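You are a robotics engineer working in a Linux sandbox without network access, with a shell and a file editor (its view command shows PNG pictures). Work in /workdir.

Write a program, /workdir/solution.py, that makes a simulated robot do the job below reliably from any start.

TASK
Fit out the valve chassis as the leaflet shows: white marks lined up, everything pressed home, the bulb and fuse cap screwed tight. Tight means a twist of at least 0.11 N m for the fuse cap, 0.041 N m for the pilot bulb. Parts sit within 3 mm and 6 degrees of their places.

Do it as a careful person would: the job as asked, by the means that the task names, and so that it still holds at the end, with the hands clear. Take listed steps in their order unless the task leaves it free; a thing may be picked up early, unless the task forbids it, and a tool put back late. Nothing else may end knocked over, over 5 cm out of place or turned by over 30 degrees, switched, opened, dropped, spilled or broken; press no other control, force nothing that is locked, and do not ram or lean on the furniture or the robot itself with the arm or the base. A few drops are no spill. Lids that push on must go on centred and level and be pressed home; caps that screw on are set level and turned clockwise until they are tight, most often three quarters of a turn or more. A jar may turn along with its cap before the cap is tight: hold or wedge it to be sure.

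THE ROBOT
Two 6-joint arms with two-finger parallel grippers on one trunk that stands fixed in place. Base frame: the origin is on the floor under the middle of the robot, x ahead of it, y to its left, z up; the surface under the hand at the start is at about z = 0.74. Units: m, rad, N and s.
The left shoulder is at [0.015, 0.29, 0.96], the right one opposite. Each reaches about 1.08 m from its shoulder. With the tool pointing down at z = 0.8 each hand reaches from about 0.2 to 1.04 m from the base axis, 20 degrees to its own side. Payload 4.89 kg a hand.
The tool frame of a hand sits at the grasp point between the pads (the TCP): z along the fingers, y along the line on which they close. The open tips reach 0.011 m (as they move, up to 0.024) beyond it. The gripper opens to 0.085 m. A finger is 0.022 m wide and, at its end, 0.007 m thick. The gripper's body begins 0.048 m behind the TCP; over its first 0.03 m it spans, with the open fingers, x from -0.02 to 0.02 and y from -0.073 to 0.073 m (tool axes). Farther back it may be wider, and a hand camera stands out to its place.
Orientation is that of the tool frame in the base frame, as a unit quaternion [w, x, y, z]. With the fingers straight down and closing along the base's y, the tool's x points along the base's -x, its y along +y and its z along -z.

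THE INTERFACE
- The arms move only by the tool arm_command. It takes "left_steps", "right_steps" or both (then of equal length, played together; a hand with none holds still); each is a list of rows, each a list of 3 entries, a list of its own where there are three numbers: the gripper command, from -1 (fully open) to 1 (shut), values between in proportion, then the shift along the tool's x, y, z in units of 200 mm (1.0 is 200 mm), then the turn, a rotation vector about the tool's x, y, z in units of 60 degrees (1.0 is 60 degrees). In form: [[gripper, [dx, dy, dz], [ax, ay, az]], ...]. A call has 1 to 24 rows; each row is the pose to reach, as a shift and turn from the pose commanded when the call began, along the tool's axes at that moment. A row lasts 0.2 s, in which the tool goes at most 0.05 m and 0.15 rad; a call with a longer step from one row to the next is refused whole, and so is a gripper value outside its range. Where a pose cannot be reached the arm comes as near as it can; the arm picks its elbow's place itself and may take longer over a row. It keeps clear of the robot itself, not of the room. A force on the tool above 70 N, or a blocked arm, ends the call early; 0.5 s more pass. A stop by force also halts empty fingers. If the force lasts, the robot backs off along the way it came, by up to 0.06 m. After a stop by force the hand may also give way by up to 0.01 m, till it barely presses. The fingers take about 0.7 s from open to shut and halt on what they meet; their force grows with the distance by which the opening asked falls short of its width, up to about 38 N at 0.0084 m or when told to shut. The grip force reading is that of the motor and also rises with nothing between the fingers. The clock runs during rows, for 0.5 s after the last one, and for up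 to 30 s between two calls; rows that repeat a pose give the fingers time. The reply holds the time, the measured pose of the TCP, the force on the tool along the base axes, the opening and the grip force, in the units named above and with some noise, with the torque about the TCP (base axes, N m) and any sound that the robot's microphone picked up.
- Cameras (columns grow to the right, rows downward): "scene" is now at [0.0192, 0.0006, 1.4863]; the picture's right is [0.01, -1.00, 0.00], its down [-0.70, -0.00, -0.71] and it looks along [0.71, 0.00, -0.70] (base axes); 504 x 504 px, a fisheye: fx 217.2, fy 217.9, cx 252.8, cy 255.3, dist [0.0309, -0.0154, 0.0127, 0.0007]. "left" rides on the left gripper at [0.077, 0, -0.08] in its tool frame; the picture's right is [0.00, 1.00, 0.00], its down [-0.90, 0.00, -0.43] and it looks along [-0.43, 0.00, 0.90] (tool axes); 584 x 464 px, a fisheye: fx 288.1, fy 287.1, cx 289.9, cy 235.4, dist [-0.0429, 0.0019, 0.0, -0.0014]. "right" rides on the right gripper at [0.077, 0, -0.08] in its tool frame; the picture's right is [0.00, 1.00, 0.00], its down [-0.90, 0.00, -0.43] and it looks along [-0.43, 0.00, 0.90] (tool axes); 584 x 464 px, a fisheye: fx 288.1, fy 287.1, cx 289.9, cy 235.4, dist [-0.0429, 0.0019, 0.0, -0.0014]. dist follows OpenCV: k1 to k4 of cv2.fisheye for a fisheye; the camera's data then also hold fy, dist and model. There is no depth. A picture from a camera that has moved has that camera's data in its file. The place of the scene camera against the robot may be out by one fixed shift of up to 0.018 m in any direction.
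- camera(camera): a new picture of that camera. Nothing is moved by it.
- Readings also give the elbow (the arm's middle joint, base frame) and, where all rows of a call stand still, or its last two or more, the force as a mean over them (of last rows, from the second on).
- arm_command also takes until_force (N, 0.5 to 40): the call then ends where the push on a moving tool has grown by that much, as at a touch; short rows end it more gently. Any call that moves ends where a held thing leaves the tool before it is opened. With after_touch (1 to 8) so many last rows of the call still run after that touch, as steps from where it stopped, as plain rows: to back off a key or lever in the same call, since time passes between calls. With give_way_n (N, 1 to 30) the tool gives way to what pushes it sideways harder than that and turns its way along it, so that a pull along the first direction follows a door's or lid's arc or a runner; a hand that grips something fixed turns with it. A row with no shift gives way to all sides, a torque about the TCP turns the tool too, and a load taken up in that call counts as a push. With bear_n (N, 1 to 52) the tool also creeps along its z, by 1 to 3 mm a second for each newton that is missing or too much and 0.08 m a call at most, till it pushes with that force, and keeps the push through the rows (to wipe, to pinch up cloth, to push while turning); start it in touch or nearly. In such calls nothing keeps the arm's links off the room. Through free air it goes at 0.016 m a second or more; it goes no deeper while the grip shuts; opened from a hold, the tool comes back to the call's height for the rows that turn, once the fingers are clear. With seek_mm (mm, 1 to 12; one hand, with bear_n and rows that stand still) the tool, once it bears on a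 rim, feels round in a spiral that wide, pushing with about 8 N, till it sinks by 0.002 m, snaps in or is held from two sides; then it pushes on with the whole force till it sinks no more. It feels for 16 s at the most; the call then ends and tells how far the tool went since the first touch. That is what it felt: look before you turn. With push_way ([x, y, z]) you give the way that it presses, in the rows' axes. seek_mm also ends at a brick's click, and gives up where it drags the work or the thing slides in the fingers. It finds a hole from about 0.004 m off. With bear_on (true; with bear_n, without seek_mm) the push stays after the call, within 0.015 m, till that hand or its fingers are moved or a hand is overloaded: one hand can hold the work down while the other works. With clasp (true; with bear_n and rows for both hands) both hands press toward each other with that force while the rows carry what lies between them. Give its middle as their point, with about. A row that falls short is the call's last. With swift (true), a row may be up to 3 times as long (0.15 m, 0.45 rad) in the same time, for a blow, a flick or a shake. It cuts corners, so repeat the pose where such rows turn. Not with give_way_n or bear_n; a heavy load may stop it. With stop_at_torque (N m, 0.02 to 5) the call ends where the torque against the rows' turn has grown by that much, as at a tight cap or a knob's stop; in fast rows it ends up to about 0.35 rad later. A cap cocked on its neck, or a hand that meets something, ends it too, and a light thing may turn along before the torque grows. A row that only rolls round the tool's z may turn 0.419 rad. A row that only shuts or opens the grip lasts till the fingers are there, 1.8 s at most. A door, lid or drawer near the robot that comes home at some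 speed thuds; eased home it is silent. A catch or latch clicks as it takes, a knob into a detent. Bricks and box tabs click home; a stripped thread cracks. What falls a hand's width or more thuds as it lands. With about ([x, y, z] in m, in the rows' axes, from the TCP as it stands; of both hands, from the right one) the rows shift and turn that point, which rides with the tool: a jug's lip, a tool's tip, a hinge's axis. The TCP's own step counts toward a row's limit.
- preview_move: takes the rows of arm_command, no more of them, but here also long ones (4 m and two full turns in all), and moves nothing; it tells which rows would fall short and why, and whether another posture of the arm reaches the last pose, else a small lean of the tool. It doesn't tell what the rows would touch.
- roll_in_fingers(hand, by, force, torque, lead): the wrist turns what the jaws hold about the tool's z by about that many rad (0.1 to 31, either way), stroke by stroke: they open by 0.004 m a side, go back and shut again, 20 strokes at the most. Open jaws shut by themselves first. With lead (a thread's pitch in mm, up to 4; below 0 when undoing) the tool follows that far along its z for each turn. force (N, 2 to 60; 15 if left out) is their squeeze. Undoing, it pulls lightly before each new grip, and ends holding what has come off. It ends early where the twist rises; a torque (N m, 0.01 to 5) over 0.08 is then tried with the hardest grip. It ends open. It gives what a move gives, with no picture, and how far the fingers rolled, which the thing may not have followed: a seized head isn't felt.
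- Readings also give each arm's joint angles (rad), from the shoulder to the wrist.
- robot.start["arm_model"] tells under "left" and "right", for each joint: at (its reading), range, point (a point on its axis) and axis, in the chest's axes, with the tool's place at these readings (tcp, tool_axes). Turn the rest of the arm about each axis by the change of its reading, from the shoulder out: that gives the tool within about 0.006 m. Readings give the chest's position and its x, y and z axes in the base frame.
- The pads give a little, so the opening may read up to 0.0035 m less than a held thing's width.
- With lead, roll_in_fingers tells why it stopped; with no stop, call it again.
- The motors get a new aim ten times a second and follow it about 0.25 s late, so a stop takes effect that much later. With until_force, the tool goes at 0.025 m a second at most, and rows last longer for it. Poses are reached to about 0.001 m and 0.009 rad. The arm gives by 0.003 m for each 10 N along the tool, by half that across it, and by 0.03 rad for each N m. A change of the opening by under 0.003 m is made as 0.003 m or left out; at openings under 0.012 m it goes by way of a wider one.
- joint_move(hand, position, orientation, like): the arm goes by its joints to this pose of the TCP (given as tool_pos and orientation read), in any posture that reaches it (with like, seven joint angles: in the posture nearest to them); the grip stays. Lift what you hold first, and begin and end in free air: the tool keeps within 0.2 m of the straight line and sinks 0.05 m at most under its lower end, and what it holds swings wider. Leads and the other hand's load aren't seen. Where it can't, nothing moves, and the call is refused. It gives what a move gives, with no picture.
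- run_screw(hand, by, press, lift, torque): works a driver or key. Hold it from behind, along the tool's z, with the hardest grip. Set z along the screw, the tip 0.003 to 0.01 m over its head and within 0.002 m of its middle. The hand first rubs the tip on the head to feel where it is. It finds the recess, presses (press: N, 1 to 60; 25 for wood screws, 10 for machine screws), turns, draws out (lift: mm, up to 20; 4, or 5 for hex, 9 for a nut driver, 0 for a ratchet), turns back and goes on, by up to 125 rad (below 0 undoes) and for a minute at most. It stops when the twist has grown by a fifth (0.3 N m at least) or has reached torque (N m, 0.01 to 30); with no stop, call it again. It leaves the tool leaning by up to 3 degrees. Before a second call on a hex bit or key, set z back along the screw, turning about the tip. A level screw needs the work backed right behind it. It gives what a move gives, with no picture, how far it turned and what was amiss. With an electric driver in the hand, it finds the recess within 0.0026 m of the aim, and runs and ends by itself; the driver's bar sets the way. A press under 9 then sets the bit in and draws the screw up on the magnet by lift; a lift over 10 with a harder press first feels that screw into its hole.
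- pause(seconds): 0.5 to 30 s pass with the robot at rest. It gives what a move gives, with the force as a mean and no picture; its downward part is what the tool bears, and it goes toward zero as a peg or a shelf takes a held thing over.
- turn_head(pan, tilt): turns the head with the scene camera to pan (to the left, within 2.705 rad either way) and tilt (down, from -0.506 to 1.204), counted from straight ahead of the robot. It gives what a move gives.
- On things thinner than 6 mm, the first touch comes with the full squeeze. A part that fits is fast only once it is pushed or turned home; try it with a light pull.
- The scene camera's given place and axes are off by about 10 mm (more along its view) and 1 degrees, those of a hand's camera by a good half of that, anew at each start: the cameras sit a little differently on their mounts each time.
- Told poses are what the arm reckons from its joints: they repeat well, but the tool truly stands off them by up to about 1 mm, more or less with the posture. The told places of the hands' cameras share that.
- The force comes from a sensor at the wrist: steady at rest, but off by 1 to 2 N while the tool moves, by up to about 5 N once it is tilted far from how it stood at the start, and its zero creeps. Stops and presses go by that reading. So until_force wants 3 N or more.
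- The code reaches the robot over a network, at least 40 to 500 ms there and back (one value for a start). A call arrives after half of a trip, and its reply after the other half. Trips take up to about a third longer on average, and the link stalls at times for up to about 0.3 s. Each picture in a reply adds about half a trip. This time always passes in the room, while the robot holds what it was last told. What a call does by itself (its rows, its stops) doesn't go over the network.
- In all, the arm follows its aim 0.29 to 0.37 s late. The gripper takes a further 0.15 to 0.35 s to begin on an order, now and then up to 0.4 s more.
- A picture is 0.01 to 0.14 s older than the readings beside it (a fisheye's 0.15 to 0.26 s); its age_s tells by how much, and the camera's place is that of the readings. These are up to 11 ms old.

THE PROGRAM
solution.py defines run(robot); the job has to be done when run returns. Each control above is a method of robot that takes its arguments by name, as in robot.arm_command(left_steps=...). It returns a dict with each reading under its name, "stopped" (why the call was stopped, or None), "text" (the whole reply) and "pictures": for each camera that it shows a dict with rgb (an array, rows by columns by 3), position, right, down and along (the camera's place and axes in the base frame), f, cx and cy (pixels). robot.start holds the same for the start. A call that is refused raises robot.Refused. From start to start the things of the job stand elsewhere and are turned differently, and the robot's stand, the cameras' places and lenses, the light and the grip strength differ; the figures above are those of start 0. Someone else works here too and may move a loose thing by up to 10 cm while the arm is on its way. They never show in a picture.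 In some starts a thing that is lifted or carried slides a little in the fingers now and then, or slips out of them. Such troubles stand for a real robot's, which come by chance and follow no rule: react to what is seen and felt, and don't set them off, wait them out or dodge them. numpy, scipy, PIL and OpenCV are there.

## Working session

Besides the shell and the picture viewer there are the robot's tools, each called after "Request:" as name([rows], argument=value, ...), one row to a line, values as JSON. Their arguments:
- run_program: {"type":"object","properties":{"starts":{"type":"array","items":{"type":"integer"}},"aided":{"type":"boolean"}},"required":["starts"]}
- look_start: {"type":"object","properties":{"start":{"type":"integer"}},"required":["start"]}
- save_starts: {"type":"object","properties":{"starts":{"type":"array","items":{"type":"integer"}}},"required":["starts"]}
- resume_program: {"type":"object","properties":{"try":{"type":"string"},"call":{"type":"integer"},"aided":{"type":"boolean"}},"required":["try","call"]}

Start 0 reads:
time: 0.0
left_tool_pos: [0.5503, 0.1071, 1.0592]
left_orientation: [0.0, 0.0, 1.0, 0.0]
left_wrist_force: [0.0, 0.0, 0.0]
left_wrist_torque: [0.0, 0.0, 0.0]
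left_width: 0.0853
left_grip_force: 0.0
left_joint angles: [0.335, 0.192, 0.0, 1.574, 1.766, 1.571, 0.335]
left_elbow: [0.1341, 0.387, 1.3769]
right_tool_pos: [0.565, -0.3031, 1.0238]
right_orientation: [0.001, 0.0, 1.0, 0.0]
right_wrist_force: [0.0, 0.0, 0.0]
right_wrist_torque: [0.0, 0.0, 0.0]
right_width: 0.0853
right_grip_force: 0.1
right_joint angles: [-0.033, 0.063, 0.0, 1.815, 1.88, 1.571, -0.033]
right_elbow: [0.0869, -0.414, 1.3842]
chest position: [0.0002, -0.0001, 0.9602]
chest axes: [[1.0, 0.0, 0.0], [0.0, 1.0, 0.0], [0.0, 0.0, 1.0]]
head pan, tilt: [0.005, 0.778]
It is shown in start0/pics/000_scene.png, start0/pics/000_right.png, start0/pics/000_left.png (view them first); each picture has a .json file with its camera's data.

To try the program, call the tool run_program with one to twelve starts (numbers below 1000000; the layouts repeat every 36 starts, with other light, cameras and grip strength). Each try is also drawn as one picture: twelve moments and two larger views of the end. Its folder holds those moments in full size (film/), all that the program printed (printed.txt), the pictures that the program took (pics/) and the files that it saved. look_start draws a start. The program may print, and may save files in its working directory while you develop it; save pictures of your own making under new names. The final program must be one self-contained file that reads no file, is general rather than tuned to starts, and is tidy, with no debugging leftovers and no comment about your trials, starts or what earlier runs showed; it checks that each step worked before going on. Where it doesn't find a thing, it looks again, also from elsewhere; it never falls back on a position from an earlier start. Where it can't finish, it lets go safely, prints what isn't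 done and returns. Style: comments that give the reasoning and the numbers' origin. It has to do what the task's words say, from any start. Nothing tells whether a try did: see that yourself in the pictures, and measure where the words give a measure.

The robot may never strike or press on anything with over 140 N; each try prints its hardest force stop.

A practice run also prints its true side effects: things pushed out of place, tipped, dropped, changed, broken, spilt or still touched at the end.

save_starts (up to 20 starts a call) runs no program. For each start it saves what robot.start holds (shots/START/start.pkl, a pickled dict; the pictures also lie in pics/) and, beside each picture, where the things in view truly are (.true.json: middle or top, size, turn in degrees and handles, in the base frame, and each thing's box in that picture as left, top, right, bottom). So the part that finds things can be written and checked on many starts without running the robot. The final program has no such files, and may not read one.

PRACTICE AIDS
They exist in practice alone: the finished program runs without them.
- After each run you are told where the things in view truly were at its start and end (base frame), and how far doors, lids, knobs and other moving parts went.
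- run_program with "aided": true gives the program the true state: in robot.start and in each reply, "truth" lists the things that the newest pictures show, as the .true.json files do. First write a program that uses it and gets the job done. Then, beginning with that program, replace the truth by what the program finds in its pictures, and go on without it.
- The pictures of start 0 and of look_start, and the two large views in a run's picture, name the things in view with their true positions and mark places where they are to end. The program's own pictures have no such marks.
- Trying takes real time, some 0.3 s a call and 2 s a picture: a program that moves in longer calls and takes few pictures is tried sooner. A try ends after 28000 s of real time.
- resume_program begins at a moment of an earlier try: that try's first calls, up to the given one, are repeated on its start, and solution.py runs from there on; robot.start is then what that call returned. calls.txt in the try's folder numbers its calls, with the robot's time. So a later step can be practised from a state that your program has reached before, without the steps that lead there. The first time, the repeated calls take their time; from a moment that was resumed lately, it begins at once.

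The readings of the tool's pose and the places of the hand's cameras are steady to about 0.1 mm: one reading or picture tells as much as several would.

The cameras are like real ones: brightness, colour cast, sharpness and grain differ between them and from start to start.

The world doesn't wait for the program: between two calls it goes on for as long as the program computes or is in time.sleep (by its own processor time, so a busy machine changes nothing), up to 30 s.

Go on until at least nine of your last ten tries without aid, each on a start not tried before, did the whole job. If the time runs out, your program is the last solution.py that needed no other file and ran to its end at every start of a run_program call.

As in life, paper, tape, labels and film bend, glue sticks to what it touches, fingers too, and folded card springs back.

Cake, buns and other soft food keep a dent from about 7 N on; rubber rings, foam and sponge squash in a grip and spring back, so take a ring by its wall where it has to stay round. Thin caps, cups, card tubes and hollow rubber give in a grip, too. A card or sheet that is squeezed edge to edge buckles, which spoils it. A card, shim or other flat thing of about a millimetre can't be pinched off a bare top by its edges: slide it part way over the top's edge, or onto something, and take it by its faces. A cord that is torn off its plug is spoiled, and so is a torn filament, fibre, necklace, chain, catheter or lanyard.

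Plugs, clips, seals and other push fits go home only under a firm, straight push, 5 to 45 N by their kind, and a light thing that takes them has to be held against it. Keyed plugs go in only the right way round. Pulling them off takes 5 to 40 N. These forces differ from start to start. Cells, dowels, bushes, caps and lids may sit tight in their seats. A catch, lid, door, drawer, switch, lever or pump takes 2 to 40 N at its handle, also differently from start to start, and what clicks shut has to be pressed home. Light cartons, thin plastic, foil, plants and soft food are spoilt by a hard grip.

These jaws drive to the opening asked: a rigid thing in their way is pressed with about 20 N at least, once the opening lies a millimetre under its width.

```bash
cd /workdir; ls -laR . | head -50; for f in start0/pics/*.json; do echo $f; cat $f; echo; done; nproc; free -g; python3 -c "import cv2, scipy, numpy; print(cv2.__version__, scipy.__version__, numpy.__version__)"
```

```text
.:
total 16
drwxr-xr-x  4 agent agent 4096 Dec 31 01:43 .
drwxr-xr-x 22 root  root  4096 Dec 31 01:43 ..
drwxr-xr-x  2 agent agent 4096 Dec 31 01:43 pics
drwxr-xr-x  3 agent agent 4096 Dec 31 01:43 start0

./pics:
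total 8
drwxr-xr-x 2 agent agent 4096 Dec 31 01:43 .
drwxr-xr-x 4 agent agent 4096 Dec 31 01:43 ..

./start0:
total 12
drwxr-xr-x 3 agent agent 4096 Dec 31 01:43 .
drwxr-xr-x 4 agent agent 4096 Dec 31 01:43 ..
drwxr-xr-x 2 agent agent 4096 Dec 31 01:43 pics

./start0/pics:
total 1212
drwxr-xr-x 2 agent agent   4096 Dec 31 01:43 .
drwxr-xr-x 3 agent agent   4096 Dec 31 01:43 ..
-rw-r--r-- 1 agent agent    268 Jan  1  1970 000_left.json
-rw-r--r-- 1 agent agent 408001 Jan  1  1970 000_left.png
-rw-r--r-- 1 agent agent    270 Jan  1  1970 000_right.json
-rw-r--r-- 1 agent agent 433110 Jan  1  1970 000_right.png
-rw-r--r-- 1 agent agent    268 Jan  1  1970 000_scene.json
-rw-r--r-- 1 agent agent 374987 Jan  1  1970 000_scene.png
start0/pics/000_left.json
{"position": [0.4732, 0.1058, 1.1395], "right": [0.0011, 1.0, 0.0002], "down": [0.9024, -0.0011, 0.431], "along": [0.431, -0.0003, -0.9024], "f": 288.1, "cx": 289.9, "cy": 235.4, "fy": 287.1, "dist": [-0.0429, 0.0019, 0.0, -0.0014], "model": "fisheye", "age_s": 0.228}
start0/pics/000_right.json
{"position": [0.4886, -0.3032, 1.1021], "right": [0.0006, 1.0, -0.0005], "down": [0.902, -0.0003, 0.4316], "along": [0.4316, -0.0006, -0.902], "f": 288.1, "cx": 289.9, "cy": 235.4, "fy": 287.1, "dist": [-0.0429, 0.0019, 0.0, -0.0014], "model": "fisheye", "age_s": 0.201}
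start0/pics/000_scene.json
{"position": [0.0192, 0.0006, 1.4863], "right": [0.006, -1.0, 0.0], "down": [-0.7022, -0.0042, -0.712], "along": [0.712, 0.0043, -0.7022], "f": 217.2, "cx": 252.8, "cy": 255.3, "fy": 217.9, "dist": [0.0309, -0.0154, 0.0127, 0.0007], "model": "fisheye", "age_s": 0.174}
2
               total        used        free      shared  buff/cache   available
Mem:               3           0           3           0           0           3
Swap:              0           0           0
4.12.0 1.16.1 2.3.5
```

View /workdir/start0/pics/000_scene.png

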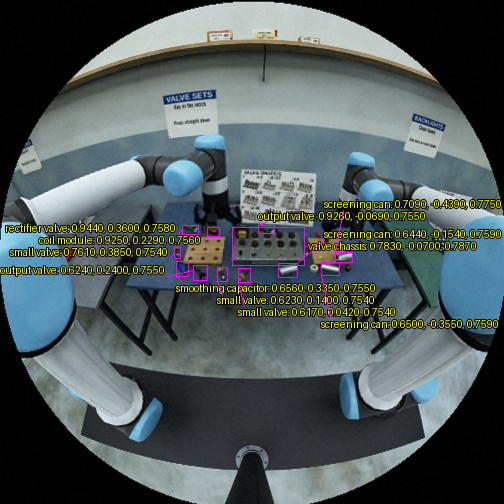

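View /workdir/start0/pics/000_right.png

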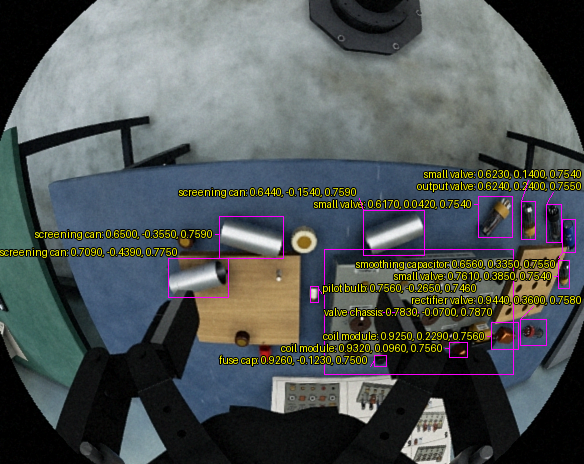

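View /workdir/start0/pics/000_left.png

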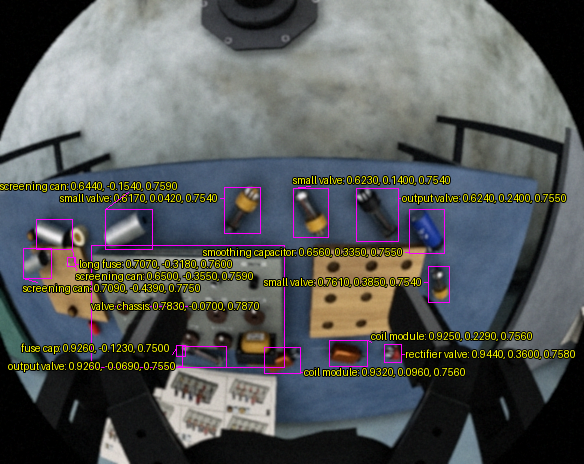

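Request:
save_starts(starts=[0,1,2,3,4,5,6,7,8,9,10,11,12,13,14,15,16,17,18,19])

```text
shots/0: start.pkl, pics/000_scene.true.json, pics/000_right.true.json, pics/000_left.true.json
shots/1: start.pkl, pics/000_scene.true.json, pics/000_right.true.json, pics/000_left.true.json
shots/2: start.pkl, pics/000_scene.true.json, pics/000_right.true.json, pics/000_left.true.json
shots/3: start.pkl, pics/000_scene.true.json, pics/000_right.true.json, pics/000_left.true.json
shots/4: start.pkl, pics/000_scene.true.json, pics/000_right.true.json, pics/000_left.true.json
shots/5: start.pkl, pics/000_scene.true.json, pics/000_right.true.json, pics/000_left.true.json
shots/6: start.pkl, pics/000_scene.true.json, pics/000_right.true.json, pics/000_left.true.json
shots/7: start.pkl, pics/000_scene.true.json, pics/000_right.true.json, pics/000_left.true.json
shots/8: start.pkl, pics/000_scene.true.json, pics/000_right.true.json, pics/000_left.true.json
shots/9: start.pkl, pics/000_scene.true.json, pics/000_right.true.json, pics/000_left.true.json
shots/10: start.pkl, pics/000_scene.true.json, pics/000_right.true.json, pics/000_left.true.json
shots/11: start.pkl, pics/000_scene.true.json, pics/000_right.true.json, pics/000_left.true.json
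shots/12: start.pkl, pics/000_scene.true.json, pics/000_right.true.json, pics/000_left.true.json
shots/13: start.pkl, pics/000_scene.true.json, pics/000_right.true.json, pics/000_left.true.json
shots/14: start.pkl, pics/000_scene.true.json, pics/000_right.true.json, pics/000_left.true.json
shots/15: start.pkl, pics/000_scene.true.json, pics/000_right.true.json, pics/000_left.true.json
shots/16: start.pkl, pics/000_scene.true.json, pics/000_right.true.json, pics/000_left.true.json
shots/17: start.pkl, pics/000_scene.true.json, pics/000_right.true.json, pics/000_left.true.json
shots/18: start.pkl, pics/000_scene.true.json, pics/000_right.true.json, pics/000_left.true.json
shots/19: start.pkl, pics/000_scene.true.json, pics/000_right.true.json, pics/000_left.true.json
```

Request:
look_start(start=1)

```text
time: 0.0
left_tool_pos: [0.616, 0.192, 1.0055]
left_orientation: [0.0, -0.001, 1.0, 0.0]
left_wrist_force: [0.0, 0.0, 0.0]
left_wrist_torque: [0.0, 0.0, 0.0]
left_width: 0.0851
left_grip_force: 0.1
left_joint angles: [0.164, 0.271, 0.0, 1.618, 1.888, 1.571, 0.166]
left_elbow: [0.171, 0.395, 1.3699]
right_tool_pos: [0.5362, -0.3984, 1.1055]
right_orientation: [0.0, 0.0, 1.0, 0.0]
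right_wrist_force: [0.0, 0.0, 0.0]
right_wrist_torque: [0.0, 0.0, 0.0]
right_width: 0.0851
right_grip_force: 0.1
right_joint angles: [-0.239, -0.079, 0.0, 1.74, 1.663, 1.571, -0.239]
right_elbow: [0.0298, -0.4048, 1.384]
chest position: [-0.0003, 0.0, 0.9599]
chest axes: [[1.0, 0.0, 0.0], [0.0, 1.0, 0.0], [0.0, 0.0, 1.0]]
head pan, tilt: [-0.044, 0.836]
pictures: runs/002_start1/pics/000_scene.png, runs/002_start1/pics/000_right.png, runs/002_start1/pics/000_left.png
```

```bash
cd /workdir; ls -R shots/0 runs; cat shots/0/pics/000_scene.true.json; echo; python3 -c "
import pickle
d=pickle.load(open('shots/0/start.pkl','rb'))
for k,v in d.items():
    if k=='pictures':
        for c,p in v.items():
            print(c,{kk:(vv if kk!='rgb' else vv.shape) for kk,vv in p.items()})
    else: print(k,':',v)
"
```

```text
runs:
002_start1

runs/002_start1:
pics

runs/002_start1/pics:
000_left.json
000_left.png
000_right.json
000_right.png
000_scene.json
000_scene.png

shots/0:
pics
start.pkl

shots/0/pics:
000_left.json
000_left.png
000_left.true.json
000_right.json
000_right.png
000_right.true.json
000_scene.json
000_scene.png
000_scene.true.json
{"time_s": 0.0, "things": [{"name": "valve chassis", "centre": [0.783, -0.07, 0.787], "size": [0.336, 0.2, 0.095], "yaw": -90.0, "tilt": 0, "foot_top_z": [0.74, 0.835], "box": [232, 227, 304, 265]}, {"name": "long fuse", "centre": [0.707, -0.318, 0.76], "size": [0.006, 0.006, 0.032], "yaw": -90.0, "tilt": 0, "foot_top_z": [0.744, 0.776]}, {"name": "rectifier valve", "centre": [0.944, 0.36, 0.758], "size": [0.039, 0.039, 0.103], "yaw": 177.0, "tilt": 86, "foot_top_z": [0.731, 0.785], "box": [182, 225, 198, 234]}, {"name": "smoothing capacitor", "centre": [0.656, 0.335, 0.755], "size": [0.032, 0.032, 0.084], "yaw": 133.0, "tilt": 90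, "foot_top_z": [0.736, 0.775], "box": [176, 261, 188, 276]}, {"name": "output valve", "centre": [0.624, 0.24, 0.755], "size": [0.032, 0.032, 0.095], "yaw": 124.0, "tilt": 91, "foot_top_z": [0.734, 0.776], "box": [193, 265, 207, 280]}, {"name": "output valve", "centre": [0.926, -0.069, 0.755], "size": [0.032, 0.032, 0.095], "yaw": 142.0, "tilt": 91, "foot_top_z": [0.734, 0.776], "box": [258, 225, 274, 233]}, {"name": "small valve", "centre": [0.761, 0.385, 0.754], "size": [0.029, 0.029, 0.076], "yaw": -72.0, "tilt": 92, "foot_top_z": [0.735, 0.773], "box": [174, 247, 180, 258]}, {"name": "small valve", "centre": [0.623, 0.14, 0.754], "size": [0.029, 0.029, 0.076], "yaw": -70.0, "tilt": 92, "foot_top_z": [0.735, 0.773], "box": [217, 267, 227, 281]}, {"name": "small valve", "centre": [0.617, 0.042, 0.754], "size": [0.029, 0.029, 0.076], "yaw": 48.0, "tilt": 92, "foot_top_z": [0.735, 0.773], "box": [238, 268, 250, 282]}, {"name": "coil module", "centre": [0.925, 0.229, 0.756], "size": [0.032, 0.032, 0.076], "yaw": 70.0, "tilt": 90, "foot_top_z": [0.74, 0.772], "box": [207, 227, 219, 236]}, {"name": "coil module", "centre": [0.932, 0.096, 0.756], "size": [0.032, 0.032, 0.076], "yaw": 123.0, "tilt": 90, "foot_top_z": [0.74, 0.772]}, {"name": "screening can", "centre": [0.644, -0.154, 0.759], "size": [0.038, 0.038, 0.081], "yaw": -68.0, "tilt": 90, "foot_top_z": [0.74, 0.778], "box": [278, 263, 297, 277]}, {"name": "screening can", "centre": [0.65, -0.355, 0.759], "size": [0.038, 0.038, 0.081], "yaw": 72.0, "tilt": 90, "foot_top_z": [0.74, 0.778], "box": [321, 262, 339, 275]}, {"name": "screening can", "centre": [0.709, -0.439, 0.775], "size": [0.038, 0.038, 0.081], "yaw": -14.0, "tilt": 90, "foot_top_z": [0.756, 0.794], "box": [335, 252, 352, 262]}, {"name": "pilot bulb", "centre":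 [0.756, -0.265, 0.746], "size": [0.012, 0.012, 0.027], "yaw": -2.0, "tilt": 90, "foot_top_z": [0.74, 0.752]}, {"name": "fuse cap", "centre": [0.926, -0.123, 0.75], "size": [0.02, 0.02, 0.021], "yaw": -156.0, "tilt": 0, "foot_top_z": [0.74, 0.761]}]}
stopped : None
text : time: 0.0
left_tool_pos: [0.5503, 0.1071, 1.0592]
left_orientation: [0.0, 0.0, 1.0, 0.0]
left_wrist_force: [0.0, 0.0, 0.0]
left_wrist_torque: [0.0, 0.0, 0.0]
left_width: 0.0853
left_grip_force: 0.0
left_joint angles: [0.335, 0.192, 0.0, 1.574, 1.766, 1.571, 0.335]
left_elbow: [0.1341, 0.387, 1.3769]
right_tool_pos: [0.565, -0.3031, 1.0238]
right_orientation: [0.001, 0.0, 1.0, 0.0]
right_wrist_force: [0.0, 0.0, 0.0]
right_wrist_torque: [0.0, 0.0, 0.0]
right_width: 0.0853
right_grip_force: 0.1
right_joint angles: [-0.033, 0.063, 0.0, 1.815, 1.88, 1.571, -0.033]
right_elbow: [0.0869, -0.414, 1.3842]
chest position: [0.0002, -0.0001, 0.9602]
chest axes: [[1.0, 0.0, 0.0], [0.0, 1.0, 0.0], [0.0, 0.0, 1.0]]
head pan, tilt: [0.005, 0.778]
time : 0.0
left_tool_pos : [0.5503, 0.1071, 1.0592]
left_orientation : [0.0, 0.0, 1.0, 0.0]
left_wrist_force : [0.0, 0.0, 0.0]
left_wrist_torque : [0.0, 0.0, 0.0]
left_width : 0.0853
left_grip_force : 0.0
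left_joint angles : [0.335, 0.192, 0.0, 1.574, 1.766, 1.571, 0.335]
left_elbow : [0.1341, 0.387, 1.3769]
right_tool_pos : [0.565, -0.3031, 1.0238]
right_orientation : [0.001, 0.0, 1.0, 0.0]
right_wrist_force : [0.0, 0.0, 0.0]
right_wrist_torque : [0.0, 0.0, 0.0]
right_width : 0.0853
right_grip_force : 0.1
right_joint angles : [-0.033, 0.063, 0.0, 1.815, 1.88, 1.571, -0.033]
right_elbow : [0.0869, -0.414, 1.3842]
chest position : [0.0002, -0.0001, 0.9602]
chest axes : [[1.0, 0.0, 0.0], [0.0, 1.0, 0.0], [0.0, 0.0, 1.0]]
head pan, tilt : [0.005, 0.778]
scene {'position': array([1.9200e-02, 6.0000e-04, 1.4863e+00]), 'right': array([ 0.006, -1.   ,  0.   ]), 'down': array([-0.7022, -0.0042, -0.712 ]), 'along': array([ 0.712 ,  0.0043, -0.7022]), 'f': 217.2, 'cx': 252.8, 'cy': 255.3, 'fy': 217.9, 'dist': array([ 0.0309, -0.0154,  0.0127,  0.0007]), 'model': 'fisheye', 'age_s': 0.174, 'rgb': (504, 504, 3)}
right {'position': array([ 0.4886, -0.3032,  1.1021]), 'right': array([ 6.e-04,  1.e+00, -5.e-04]), 'down': array([ 9.020e-01, -3.000e-04,  4.316e-01]), 'along': array([ 4.316e-01, -6.000e-04, -9.020e-01]), 'f': 288.1, 'cx': 289.9, 'cy': 235.4, 'fy': 287.1, 'dist': array([-0.0429,  0.0019,  0.    , -0.0014]), 'model': 'fisheye', 'age_s': 0.201, 'rgb': (464, 584, 3)}
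left {'position': array([0.4732, 0.1058, 1.1395]), 'right': array([1.1e-03, 1.0e+00, 2.0e-04]), 'down': array([ 0.9024, -0.0011,  0.431 ]), 'along': array([ 4.310e-01, -3.000e-04, -9.024e-01]), 'f': 288.1, 'cx': 289.9, 'cy': 235.4, 'fy': 287.1, 'dist': array([-0.0429,  0.0019,  0.    , -0.0014]), 'model': 'fisheye', 'age_s': 0.228, 'rgb': (464, 584, 3)}
arm_model : {'left': {'at': [0.33545, 0.19251, 0.0, 1.57341, 1.76592, 1.57045, 0.33528], 'range': [[-2.96706, 2.96706], [-1.65806, 1.95477], [0.0, 0.0], [0.03491, 2.86234], [-1.15192, 4.76475], [-2.96706, 2.96706], [-3.05433, 3.05433]], 'point': [[0.06, 0.42, 0.0], [0.0146, 0.2897, 0.0], [0.0146, 0.2897, 0.0], [0.1345, 0.3866, 0.4172], [0.4976, 0.26, 0.3412], [0.4558, 0.1401, 0.3412], [0.5502, 0.1071, 0.2412]], 'axis': [[0.0, 0.0, -1.0], [0.3293, 0.9442, 0.0], [0.0, 0.0, 0.0], [0.3293, 0.9442, 0.0], [-0.3293, -0.9442, 0.0], [0.9442, -0.3293, 0.0001], [0.0, 0.0003, 1.0]], 'slides': [False, False, False, False, False, False, False], 'tcp': [0.5502, 0.1071, 0.0991], 'tool_axes': [[-1.0, 0.0002, 0.0], [0.0002, 1.0, -0.0003], [0.0, -0.0003, -1.0]]}, 'right': {'at': [-0.03368, 0.06301, 0.0, 1.81497, 1.87902, 1.57149, -0.03351], 'range': [[-2.96706, 2.96706], [-1.65806, 1.95477], [0.0, 0.0], [0.03491, 2.86234], [-1.15192, 4.76475], [-2.96706, 2.96706], [-3.05433, 3.05433]], 'point': [[0.06, -0.42, 0.0], [0.0646, -0.2821, 0.0], [0.0646, -0.2821, 0.0], [0.087, -0.4139, 0.4242], [0.4604, -0.4265, 0.3056], [0.4647, -0.2996, 0.3056], [0.5648, -0.303, 0.2057]], 'axis': [[0.0, 0.0, 1.0], [0.0337, 0.9994, 0.0], [0.0, 0.0, 0.0], [0.0337, 0.9994, 0.0], [-0.0337, -0.9994, 0.0], [-0.9994, 0.0337, -0.0011], [0.0011, -0.0008, -1.0]], 'slides': [False, False, False, False, False, False, False], 'tcp': [0.5649, -0.3031, 0.0637], 'tool_axes': [[-1.0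, 0.0001, -0.0011], [0.0001, 1.0, -0.0008], [0.0011, -0.0008, -1.0]]}}
```

View /workdir/runs/002_start1/pics/000_scene.png

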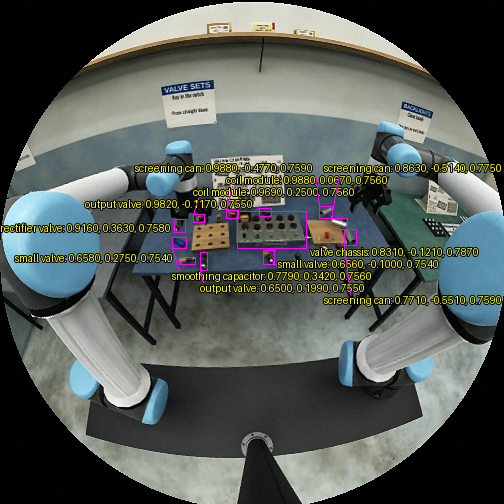

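```bash
cd /workdir; mkdir -p tmp; python3 -c "
import cv2, json, glob
im=cv2.imread('shots/0/pics/000_scene.png'); c=im[150:310,150:390]; cv2.imwrite('tmp/a.png',cv2.resize(c,None,fx=5,fy=5,interpolation=cv2.INTER_CUBIC))
for s in range(20):
    th={}
    for cam in ['scene','left','right']:
        for t in json.load(open(f'shots/{s}/pics/000_{cam}.true.json'))['things']:
            th[(t['name'],tuple(t['centre']))]=t
    print('start',s)
    if s<6:
      for k,t in sorted(th.items()): print('   ',t['name'],t['centre'],t['size'],t['yaw'],t['tilt'],t['foot_top_z'],{k:v for k,v in t.items() if k not in ('name','centre','size','yaw','tilt','foot_top_z','box')})
    else:
      import collections
      print('   ',dict(collections.Counter(k[0] for k in th)), [ (t['centre'],t['yaw']) for k,t in th.items() if k[0]=='valve chassis'])
"
```

```text
start 0
    coil module [0.925, 0.229, 0.756] [0.032, 0.032, 0.076] 70.0 90 [0.74, 0.772] {}
    coil module [0.932, 0.096, 0.756] [0.032, 0.032, 0.076] 123.0 90 [0.74, 0.772] {}
    fuse cap [0.926, -0.123, 0.75] [0.02, 0.02, 0.021] -156.0 0 [0.74, 0.761] {}
    long fuse [0.707, -0.318, 0.76] [0.006, 0.006, 0.032] -90.0 0 [0.744, 0.776] {}
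    output valve [0.624, 0.24, 0.755] [0.032, 0.032, 0.095] 124.0 91 [0.734, 0.776] {}
    output valve [0.926, -0.069, 0.755] [0.032, 0.032, 0.095] 142.0 91 [0.734, 0.776] {}
    pilot bulb [0.756, -0.265, 0.746] [0.012, 0.012, 0.027] -2.0 90 [0.74, 0.752] {}
    rectifier valve [0.944, 0.36, 0.758] [0.039, 0.039, 0.103] 177.0 86 [0.731, 0.785] {}
    screening can [0.644, -0.154, 0.759] [0.038, 0.038, 0.081] -68.0 90 [0.74, 0.778] {}
    screening can [0.65, -0.355, 0.759] [0.038, 0.038, 0.081] 72.0 90 [0.74, 0.778] {}
    screening can [0.709, -0.439, 0.775] [0.038, 0.038, 0.081] -14.0 90 [0.756, 0.794] {}
    small valve [0.617, 0.042, 0.754] [0.029, 0.029, 0.076] 48.0 92 [0.735, 0.773] {}
    small valve [0.623, 0.14, 0.754] [0.029, 0.029, 0.076] -70.0 92 [0.735, 0.773] {}
    small valve [0.761, 0.385, 0.754] [0.029, 0.029, 0.076] -72.0 92 [0.735, 0.773] {}
    smoothing capacitor [0.656, 0.335, 0.755] [0.032, 0.032, 0.084] 133.0 90 [0.736, 0.775] {}
    valve chassis [0.783, -0.07, 0.787] [0.336, 0.2, 0.095] -90.0 0 [0.74, 0.835] {}
start 1
    coil module [0.969, 0.25, 0.756] [0.032, 0.032, 0.076] -109.0 90 [0.74, 0.772] {}
    coil module [0.988, 0.067, 0.756] [0.032, 0.032, 0.076] -112.0 90 [0.74, 0.772] {}
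    fuse cap [0.917, -0.578, 0.75] [0.02, 0.02, 0.021] -117.0 0 [0.74, 0.761] {}
    long fuse [0.757, -0.368, 0.76] [0.006, 0.006, 0.032] -90.0 0 [0.744, 0.776] {}
    output valve [0.65, 0.199, 0.755] [0.032, 0.032, 0.095] -85.0 91 [0.734, 0.776] {}
    output valve [0.982, -0.117, 0.755] [0.032, 0.032, 0.095] 122.0 91 [0.734, 0.776] {}
    pilot bulb [0.787, -0.321, 0.746] [0.012, 0.012, 0.027] 169.0 90 [0.738, 0.753] {}
    rectifier valve [0.916, 0.363, 0.758] [0.039, 0.039, 0.103] 86.0 86 [0.731, 0.785] {}
    screening can [0.771, -0.551, 0.759] [0.038, 0.038, 0.081] -177.0 90 [0.74, 0.778] {}
    screening can [0.863, -0.514, 0.775] [0.038, 0.038, 0.081] -125.0 90 [0.756, 0.794] {}
    screening can [0.988, -0.477, 0.759] [0.038, 0.038, 0.081] 33.0 90 [0.736, 0.782] {}
    small valve [0.656, -0.1, 0.754] [0.029, 0.029, 0.076] -73.0 92 [0.735, 0.773] {}
    small valve [0.658, 0.275, 0.754] [0.029, 0.029, 0.076] 2.0 92 [0.735, 0.773] {}
    small valve [0.948, 0.144, 0.754] [0.029, 0.029, 0.076] -96.0 92 [0.735, 0.773] {}
    smoothing capacitor [0.779, 0.342, 0.756] [0.032, 0.032, 0.084] 142.0 90 [0.739, 0.773] {}
    valve chassis [0.831, -0.121, 0.787] [0.336, 0.2, 0.095] -90.0 0 [0.74, 0.835] {}
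start 2
    coil module [0.612, 0.271, 0.756] [0.032, 0.032, 0.076] -83.0 90 [0.74, 0.772] {}
    coil module [0.976, 0.37, 0.756] [0.032, 0.032, 0.076] 46.0 90 [0.74, 0.772] {}
    fuse cap [0.693, -0.398, 0.766] [0.02, 0.02, 0.021] 143.0 0 [0.756, 0.777] {}
    long fuse [0.707, -0.268, 0.76] [0.006, 0.006, 0.032] -90.0 0 [0.744, 0.776] {}
    output valve [0.649, 0.426, 0.755] [0.032, 0.032, 0.095] 112.0 91 [0.734, 0.776] {}
    output valve [0.819, 0.464, 0.755] [0.032, 0.032, 0.095] 14.0 91 [0.734, 0.776] {}
    pilot bulb [0.655, -0.195, 0.746] [0.012, 0.012, 0.027] 170.0 90 [0.74, 0.752] {}
    rectifier valve [0.958, 0.03, 0.758] [0.039, 0.039, 0.103] -68.0 86 [0.731, 0.785] {}
    screening can [0.641, -0.331, 0.766] [0.038, 0.038, 0.081] 129.0 78 [0.735, 0.797] {}
    screening can [0.678, -0.478, 0.759] [0.038, 0.038, 0.081] -57.0 90 [0.74, 0.778] {}
    screening can [0.782, -0.232, 0.774] [0.038, 0.038, 0.081] 82.0 110 [0.742, 0.806] {}
    small valve [0.61, -0.046, 0.754] [0.029, 0.029, 0.076] -150.0 92 [0.735, 0.773] {}
    small valve [0.625, 0.047, 0.754] [0.029, 0.029, 0.076] 63.0 92 [0.735, 0.773] {}
    small valve [0.949, 0.141, 0.754] [0.029, 0.029, 0.076] 31.0 92 [0.735, 0.773] {}
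    smoothing capacitor [0.627, 0.135, 0.756] [0.032, 0.032, 0.084] -163.0 90 [0.739, 0.773] {}
    valve chassis [0.783, -0.02, 0.787] [0.336, 0.2, 0.095] -90.0 0 [0.74, 0.835] {}
start 3
    coil module [0.566, 0.402, 0.756] [0.032, 0.032, 0.076] 67.0 90 [0.74, 0.772] {}
    coil module [0.93, 0.359, 0.756] [0.032, 0.032, 0.076] 130.0 90 [0.74, 0.772] {}
    fuse cap [0.637, -0.335, 0.766] [0.02, 0.02, 0.021] 25.0 0 [0.756, 0.777] {}
    long fuse [0.624, -0.218, 0.76] [0.006, 0.006, 0.032] -89.0 0 [0.744, 0.776] {}
    output valve [0.576, 0.514, 0.755] [0.032, 0.032, 0.095] -175.0 91 [0.734, 0.776] {}
    output valve [0.879, 0.482, 0.755] [0.032, 0.032, 0.095] -131.0 91 [0.734, 0.776] {}
    pilot bulb [0.963, -0.212, 0.746] [0.012, 0.012, 0.027] -9.0 90 [0.74, 0.752] {}
    rectifier valve [0.867, 0.276, 0.759] [0.039, 0.039, 0.103] -89.0 90 [0.731, 0.786] {}
    screening can [0.521, -0.315, 0.759] [0.038, 0.038, 0.081] -27.0 90 [0.737, 0.78] {}
    screening can [0.532, -0.245, 0.758] [0.038, 0.038, 0.081] -62.0 90 [0.735, 0.781] {}
    screening can [0.916, -0.289, 0.759] [0.038, 0.038, 0.081] -30.0 90 [0.733, 0.785] {}
    small valve [0.67, 0.183, 0.754] [0.029, 0.029, 0.076] 177.0 92 [0.732, 0.776] {}
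    small valve [0.767, 0.526, 0.754] [0.029, 0.029, 0.076] 135.0 92 [0.735, 0.773] {}
    small valve [0.801, 0.172, 0.754] [0.029, 0.029, 0.076] 55.0 92 [0.735, 0.773] {}
    smoothing capacitor [0.553, 0.196, 0.756] [0.032, 0.032, 0.084] -29.0 90 [0.739, 0.773] {}
    valve chassis [0.68, 0.024, 0.787] [0.336, 0.2, 0.095] 180.0 0 [0.74, 0.835] {}
start 4
    coil module [0.552, 0.41, 0.756] [0.032, 0.032, 0.076] 95.0 90 [0.74, 0.772] {}
    coil module [0.74, 0.37, 0.76] [0.032, 0.032, 0.076] 82.0 96 [0.74, 0.779] {}
    fuse cap [0.536, -0.082, 0.75] [0.02, 0.02, 0.021] 161.0 0 [0.74, 0.761] {}
    long fuse [0.59, -0.307, 0.76] [0.006, 0.006, 0.032] -88.0 0 [0.744, 0.776] {}
    output valve [0.525, 0.232, 0.755] [0.032, 0.032, 0.095] 52.0 91 [0.734, 0.776] {}
    output valve [0.852, 0.287, 0.755] [0.032, 0.032, 0.095] -128.0 91 [0.734, 0.776] {}
    pilot bulb [0.721, -0.57, 0.746] [0.012, 0.012, 0.027] 100.0 90 [0.74, 0.752] {}
    rectifier valve [0.835, 0.097, 0.758] [0.039, 0.039, 0.103] 56.0 86 [0.731, 0.785] {}
    screening can [0.604, -0.365, 0.775] [0.038, 0.038, 0.081] 166.0 90 [0.756, 0.794] {}
    screening can [0.802, -0.417, 0.759] [0.038, 0.038, 0.081] 103.0 90 [0.74, 0.778] {}
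    screening can [0.824, -0.281, 0.759] [0.038, 0.038, 0.081] 135.0 90 [0.74, 0.778] {}
    small valve [0.535, 0.054, 0.754] [0.029, 0.029, 0.076] 11.0 92 [0.735, 0.773] {}
    small valve [0.644, 0.407, 0.754] [0.029, 0.029, 0.076] 48.0 92 [0.735, 0.773] {}
    small valve [0.841, -0.069, 0.754] [0.029, 0.029, 0.076] 122.0 92 [0.735, 0.773] {}
    smoothing capacitor [0.56, 0.304, 0.756] [0.032, 0.032, 0.084] 11.0 90 [0.74, 0.772] {}
    valve chassis [0.683, -0.07, 0.787] [0.336, 0.2, 0.095] -90.0 0 [0.74, 0.835] {}
start 5
    coil module [0.562, 0.108, 0.756] [0.032, 0.032, 0.076] -59.0 90 [0.74, 0.772] {}
    coil module [0.859, 0.365, 0.756] [0.032, 0.032, 0.076] 52.0 90 [0.74, 0.772] {}
    fuse cap [0.854, -0.369, 0.75] [0.02, 0.02, 0.021] 61.0 0 [0.74, 0.761] {}
    long fuse [0.649, -0.226, 0.76] [0.006, 0.006, 0.032] -87.0 0 [0.744, 0.776] {}
    output valve [0.569, 0.296, 0.755] [0.032, 0.032, 0.095] 15.0 91 [0.734, 0.776] {}
    output valve [0.896, 0.238, 0.755] [0.032, 0.032, 0.095] 11.0 91 [0.734, 0.776] {}
    pilot bulb [0.584, -0.435, 0.746] [0.012, 0.012, 0.027] -147.0 90 [0.74, 0.752] {}
    rectifier valve [0.889, 0.461, 0.758] [0.039, 0.039, 0.103] 53.0 86 [0.731, 0.785] {}
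    screening can [0.568, -0.22, 0.759] [0.038, 0.038, 0.081] 81.0 90 [0.738, 0.78] {}
    screening can [0.575, -0.288, 0.758] [0.038, 0.038, 0.081] 136.0 90 [0.735, 0.781] {}
    screening can [0.599, -0.099, 0.759] [0.038, 0.038, 0.081] 113.0 90 [0.74, 0.778] {}
    small valve [0.667, 0.222, 0.771] [0.029, 0.029, 0.076] -84.0 39 [0.733, 0.81] {}
    small valve [0.719, 0.222, 0.754] [0.029, 0.029, 0.076] -93.0 92 [0.732, 0.776] {}
    small valve [0.77, 0.495, 0.754] [0.029, 0.029, 0.076] 68.0 92 [0.735, 0.773] {}
    smoothing capacitor [0.884, 0.061, 0.756] [0.032, 0.032, 0.084] 99.0 90 [0.739, 0.773] {}
    valve chassis [0.733, 0.03, 0.787] [0.336, 0.2, 0.095] -90.0 0 [0.74, 0.835] {}
start 6
    {'valve chassis': 1, 'long fuse': 1, 'rectifier valve': 1, 'smoothing capacitor': 1, 'output valve': 2, 'small valve': 3, 'coil module': 2, 'screening can': 3, 'pilot bulb': 1, 'fuse cap': 1} [([0.748, -0.007, 0.787], -105.0)]
start 7
    {'valve chassis': 1, 'long fuse': 1, 'rectifier valve': 1, 'smoothing capacitor': 1, 'output valve': 2, 'small valve': 3, 'coil module': 2, 'screening can': 3, 'pilot bulb': 1, 'fuse cap': 1} [([0.733, -0.12, 0.787], -90.0)]
start 8
    {'valve chassis': 1, 'long fuse': 1, 'rectifier valve': 1, 'smoothing capacitor': 1, 'output valve': 2, 'small valve': 3, 'coil module': 2, 'screening can': 3, 'pilot bulb': 1, 'fuse cap': 1} [([0.66, -0.067, 0.787], -100.0)]
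start 9
    {'valve chassis': 1, 'long fuse': 1, 'rectifier valve': 1, 'smoothing capacitor': 1, 'output valve': 2, 'small valve': 3, 'coil module': 2, 'screening can': 3, 'pilot bulb': 1, 'fuse cap': 1} [([0.783, -0.12, 0.787], -90.0)]
start 10
    {'valve chassis': 1, 'long fuse': 1, 'rectifier valve': 1, 'smoothing capacitor': 1, 'output valve': 2, 'small valve': 3, 'coil module': 2, 'screening can': 3, 'pilot bulb': 1, 'fuse cap': 1} [([0.733, -0.02, 0.787], -90.0)]
start 11
    {'valve chassis': 1, 'long fuse': 1, 'rectifier valve': 1, 'smoothing capacitor': 1, 'output valve': 2, 'small valve': 3, 'coil module': 2, 'screening can': 3, 'pilot bulb': 1, 'fuse cap': 1} [([0.633, 0.03, 0.787], -90.0)]
start 12
    {'valve chassis': 1, 'long fuse': 1, 'rectifier valve': 1, 'smoothing capacitor': 1, 'output valve': 2, 'small valve': 3, 'coil module': 2, 'screening can': 3, 'pilot bulb': 1, 'fuse cap': 1} [([0.683, -0.02, 0.787], -90.0)]
start 13
    {'valve chassis': 1, 'long fuse': 1, 'rectifier valve': 1, 'smoothing capacitor': 1, 'output valve': 2, 'small valve': 3, 'coil module': 2, 'screening can': 3, 'pilot bulb': 1, 'fuse cap': 1} [([0.733, -0.12, 0.787], -90.0)]
start 14
    {'valve chassis': 1, 'long fuse': 1, 'rectifier valve': 1, 'smoothing capacitor': 1, 'output valve': 2, 'small valve': 3, 'coil module': 2, 'screening can': 3, 'pilot bulb': 1, 'fuse cap': 1} [([0.761, -0.053, 0.787], -177.0)]
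start 15
    {'valve chassis': 1, 'long fuse': 1, 'rectifier valve': 1, 'smoothing capacitor': 1, 'output valve': 2, 'small valve': 3, 'coil module': 2, 'screening can': 3, 'pilot bulb': 1, 'fuse cap': 1} [([0.733, -0.07, 0.787], -90.0)]
start 16
    {'valve chassis': 1, 'long fuse': 1, 'rectifier valve': 1, 'smoothing capacitor': 1, 'output valve': 2, 'small valve': 3, 'coil module': 2, 'screening can': 3, 'pilot bulb': 1, 'fuse cap': 1} [([0.64, -0.002, 0.787], -81.0)]
start 17
    {'valve chassis': 1, 'long fuse': 1, 'rectifier valve': 1, 'smoothing capacitor': 1, 'output valve': 2, 'small valve': 3, 'coil module': 2, 'screening can': 3, 'pilot bulb': 1, 'fuse cap': 1} [([0.733, 0.03, 0.787], -90.0)]
start 18
    {'valve chassis': 1, 'long fuse': 1, 'rectifier valve': 1, 'smoothing capacitor': 1, 'output valve': 2, 'small valve': 3, 'coil module': 2, 'screening can': 3, 'fuse cap': 1, 'bulb hood': 1} [([0.833, 0.03, 0.787], -90.0)]
start 19
    {'valve chassis': 1, 'long fuse': 1, 'rectifier valve': 1, 'smoothing capacitor': 1, 'output valve': 2, 'small valve': 3, 'coil module': 2, 'screening can': 3, 'pilot bulb': 1, 'bulb hood': 1} [([0.76, -0.02, 0.787], -100.0)]
```

View /workdir/tmp/a.png

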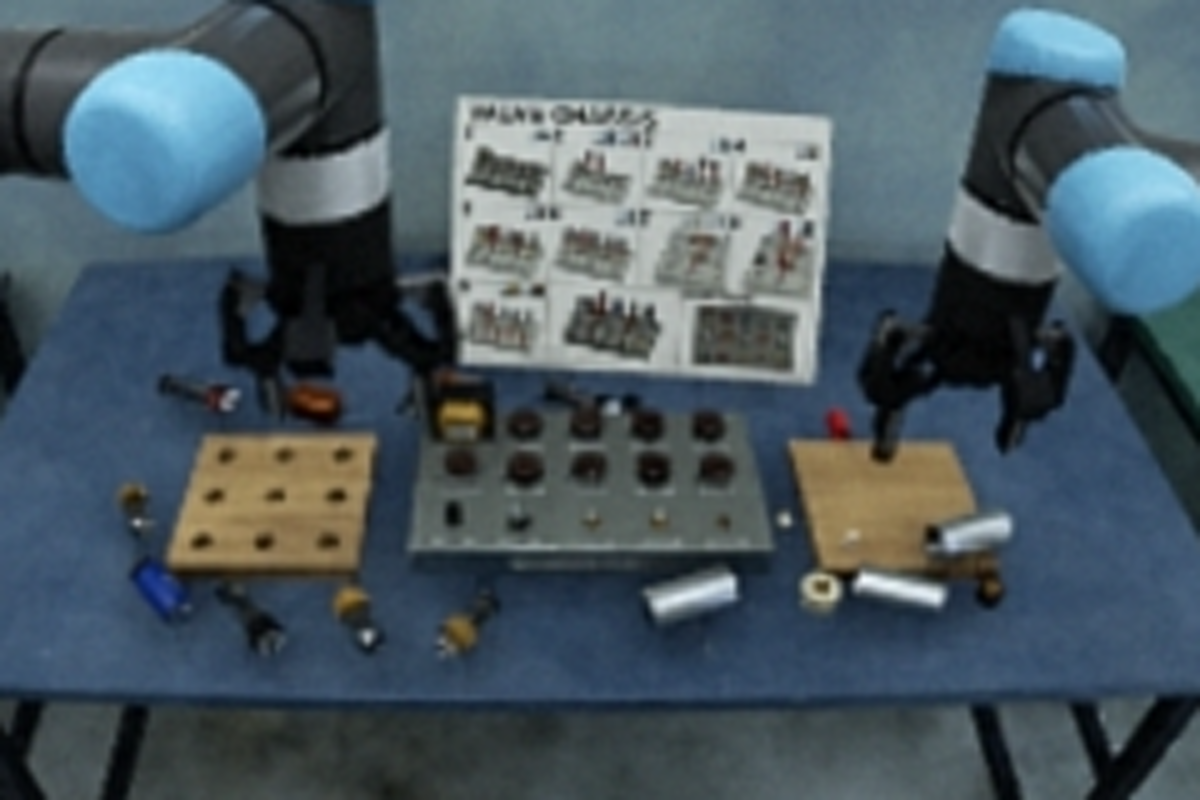

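```bash
cd /workdir; cat > lib.py <<'EOF'
import numpy as np, cv2, json, pickle
from scipy.spatial.transform import Rotation as Rot
def q2R(q): return Rot.from_quat([q[1],q[2],q[3],q[0]]).as_matrix()
def R2q(R):
    x,y,z,w=Rot.from_matrix(R).as_quat(); return [float(w),float(x),float(y),float(z)]
def unit(v): v=np.asarray(v,float); return v/np.linalg.norm(v)
def camR(c): return np.array([c['right'],c['down'],c['along']],float)
def project(c,P):
    P=np.asarray(P,float); q=(P-np.asarray(c['position']))@camR(c).T
    r=np.hypot(q[...,0],q[...,1]); th=np.arctan2(r,q[...,2]); k=c['dist']; t2=th*th
    td=th*(1+t2*(k[0]+t2*(k[1]+t2*(k[2]+t2*k[3])))); s=td/np.maximum(r,1e-12)
    return np.stack([c['cx']+c['f']*q[...,0]*s,c['cy']+c['fy']*q[...,1]*s],-1)
def ray(c,uv):
    uv=np.asarray(uv,float); x=(uv[...,0]-c['cx'])/c['f']; y=(uv[...,1]-c['cy'])/c['fy']
    td=np.hypot(x,y); th=td.copy(); k=c['dist']
    for _ in range(12):
        t2=th*th; th=td/(1+t2*(k[0]+t2*(k[1]+t2*(k[2]+t2*k[3]))))
    s=np.sin(th)/np.maximum(td,1e-12)
    return np.stack([x*s,y*s,np.cos(th)],-1)@camR(c)
def onplane(c,uv,z):
    d=ray(c,uv); p=np.asarray(c['position']); return p+d*((z-p[2])/d[...,2])[...,None]
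def loadpic(base):
    c=json.load(open(base+'.json')); c['rgb']=cv2.imread(base+'.png')[...,::-1].copy(); return c
def planeview(c,o,ex,ey,w,h,res):
    u,v=np.meshgrid((np.arange(w)-w/2)*res,(np.arange(h)-h/2)*res)
    P=np.asarray(o)+u[...,None]*np.asarray(ex)+v[...,None]*np.asarray(ey)
    uv=project(c,P).astype(np.float32)
    return cv2.remap(c['rgb'],uv[...,0],uv[...,1],cv2.INTER_CUBIC)
def save(fn,rgb): cv2.imwrite(fn,np.ascontiguousarray(rgb[...,::-1]) if rgb.ndim==3 else rgb)
EOF
python3 -c "
from lib import *
c=loadpic('shots/0/pics/000_scene')
for uv in [(242,222),(312,226)]: print(onplane(c,np.array(uv,float),0.74))
for uv in [(242,170),(316,174)]:
  d=ray(c,np.array(uv,float)); print(d, [np.round(np.array(c['position'])+d*(x-c['position'][0])/d[0],3) for x in (1.05,1.1,1.15)])
for uv in [(167,203),(365,203),(130,288),(395,290)]: print(onplane(c,np.array(uv,float),0.74))
ims=[]
for s in range(20):
    im=loadpic(f'shots/{s}/pics/000_scene')
    ims.append(planeview(im,[0.85,-0.02,0.75],[0,-1,0],[-1,0,0],400,300,0.0035))
save('tmp/a.png',np.vstack([np.hstack(ims[i:i+4]) for i in range(0,20,4)]))
"
```

```text
[1.05182001 0.06995256 0.74      ]
[ 1.02159639 -0.34008516  0.74      ]
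[ 0.92415139  0.05380739 -0.37829992] [array([1.05 , 0.061, 1.064]), array([1.1  , 0.064, 1.044]), array([1.15 , 0.066, 1.023])]
[ 0.88728036 -0.27330407 -0.37159792] [array([ 1.05 , -0.317,  1.055]), array([ 1.1  , -0.332,  1.034]), array([ 1.15 , -0.348,  1.013])]
[1.29817845 0.61610556 0.74      ]
[ 1.33492411 -0.82871161  0.74      ]
[0.55524472 0.57851232 0.74      ]
[ 0.54349626 -0.67902412  0.74      ]
```

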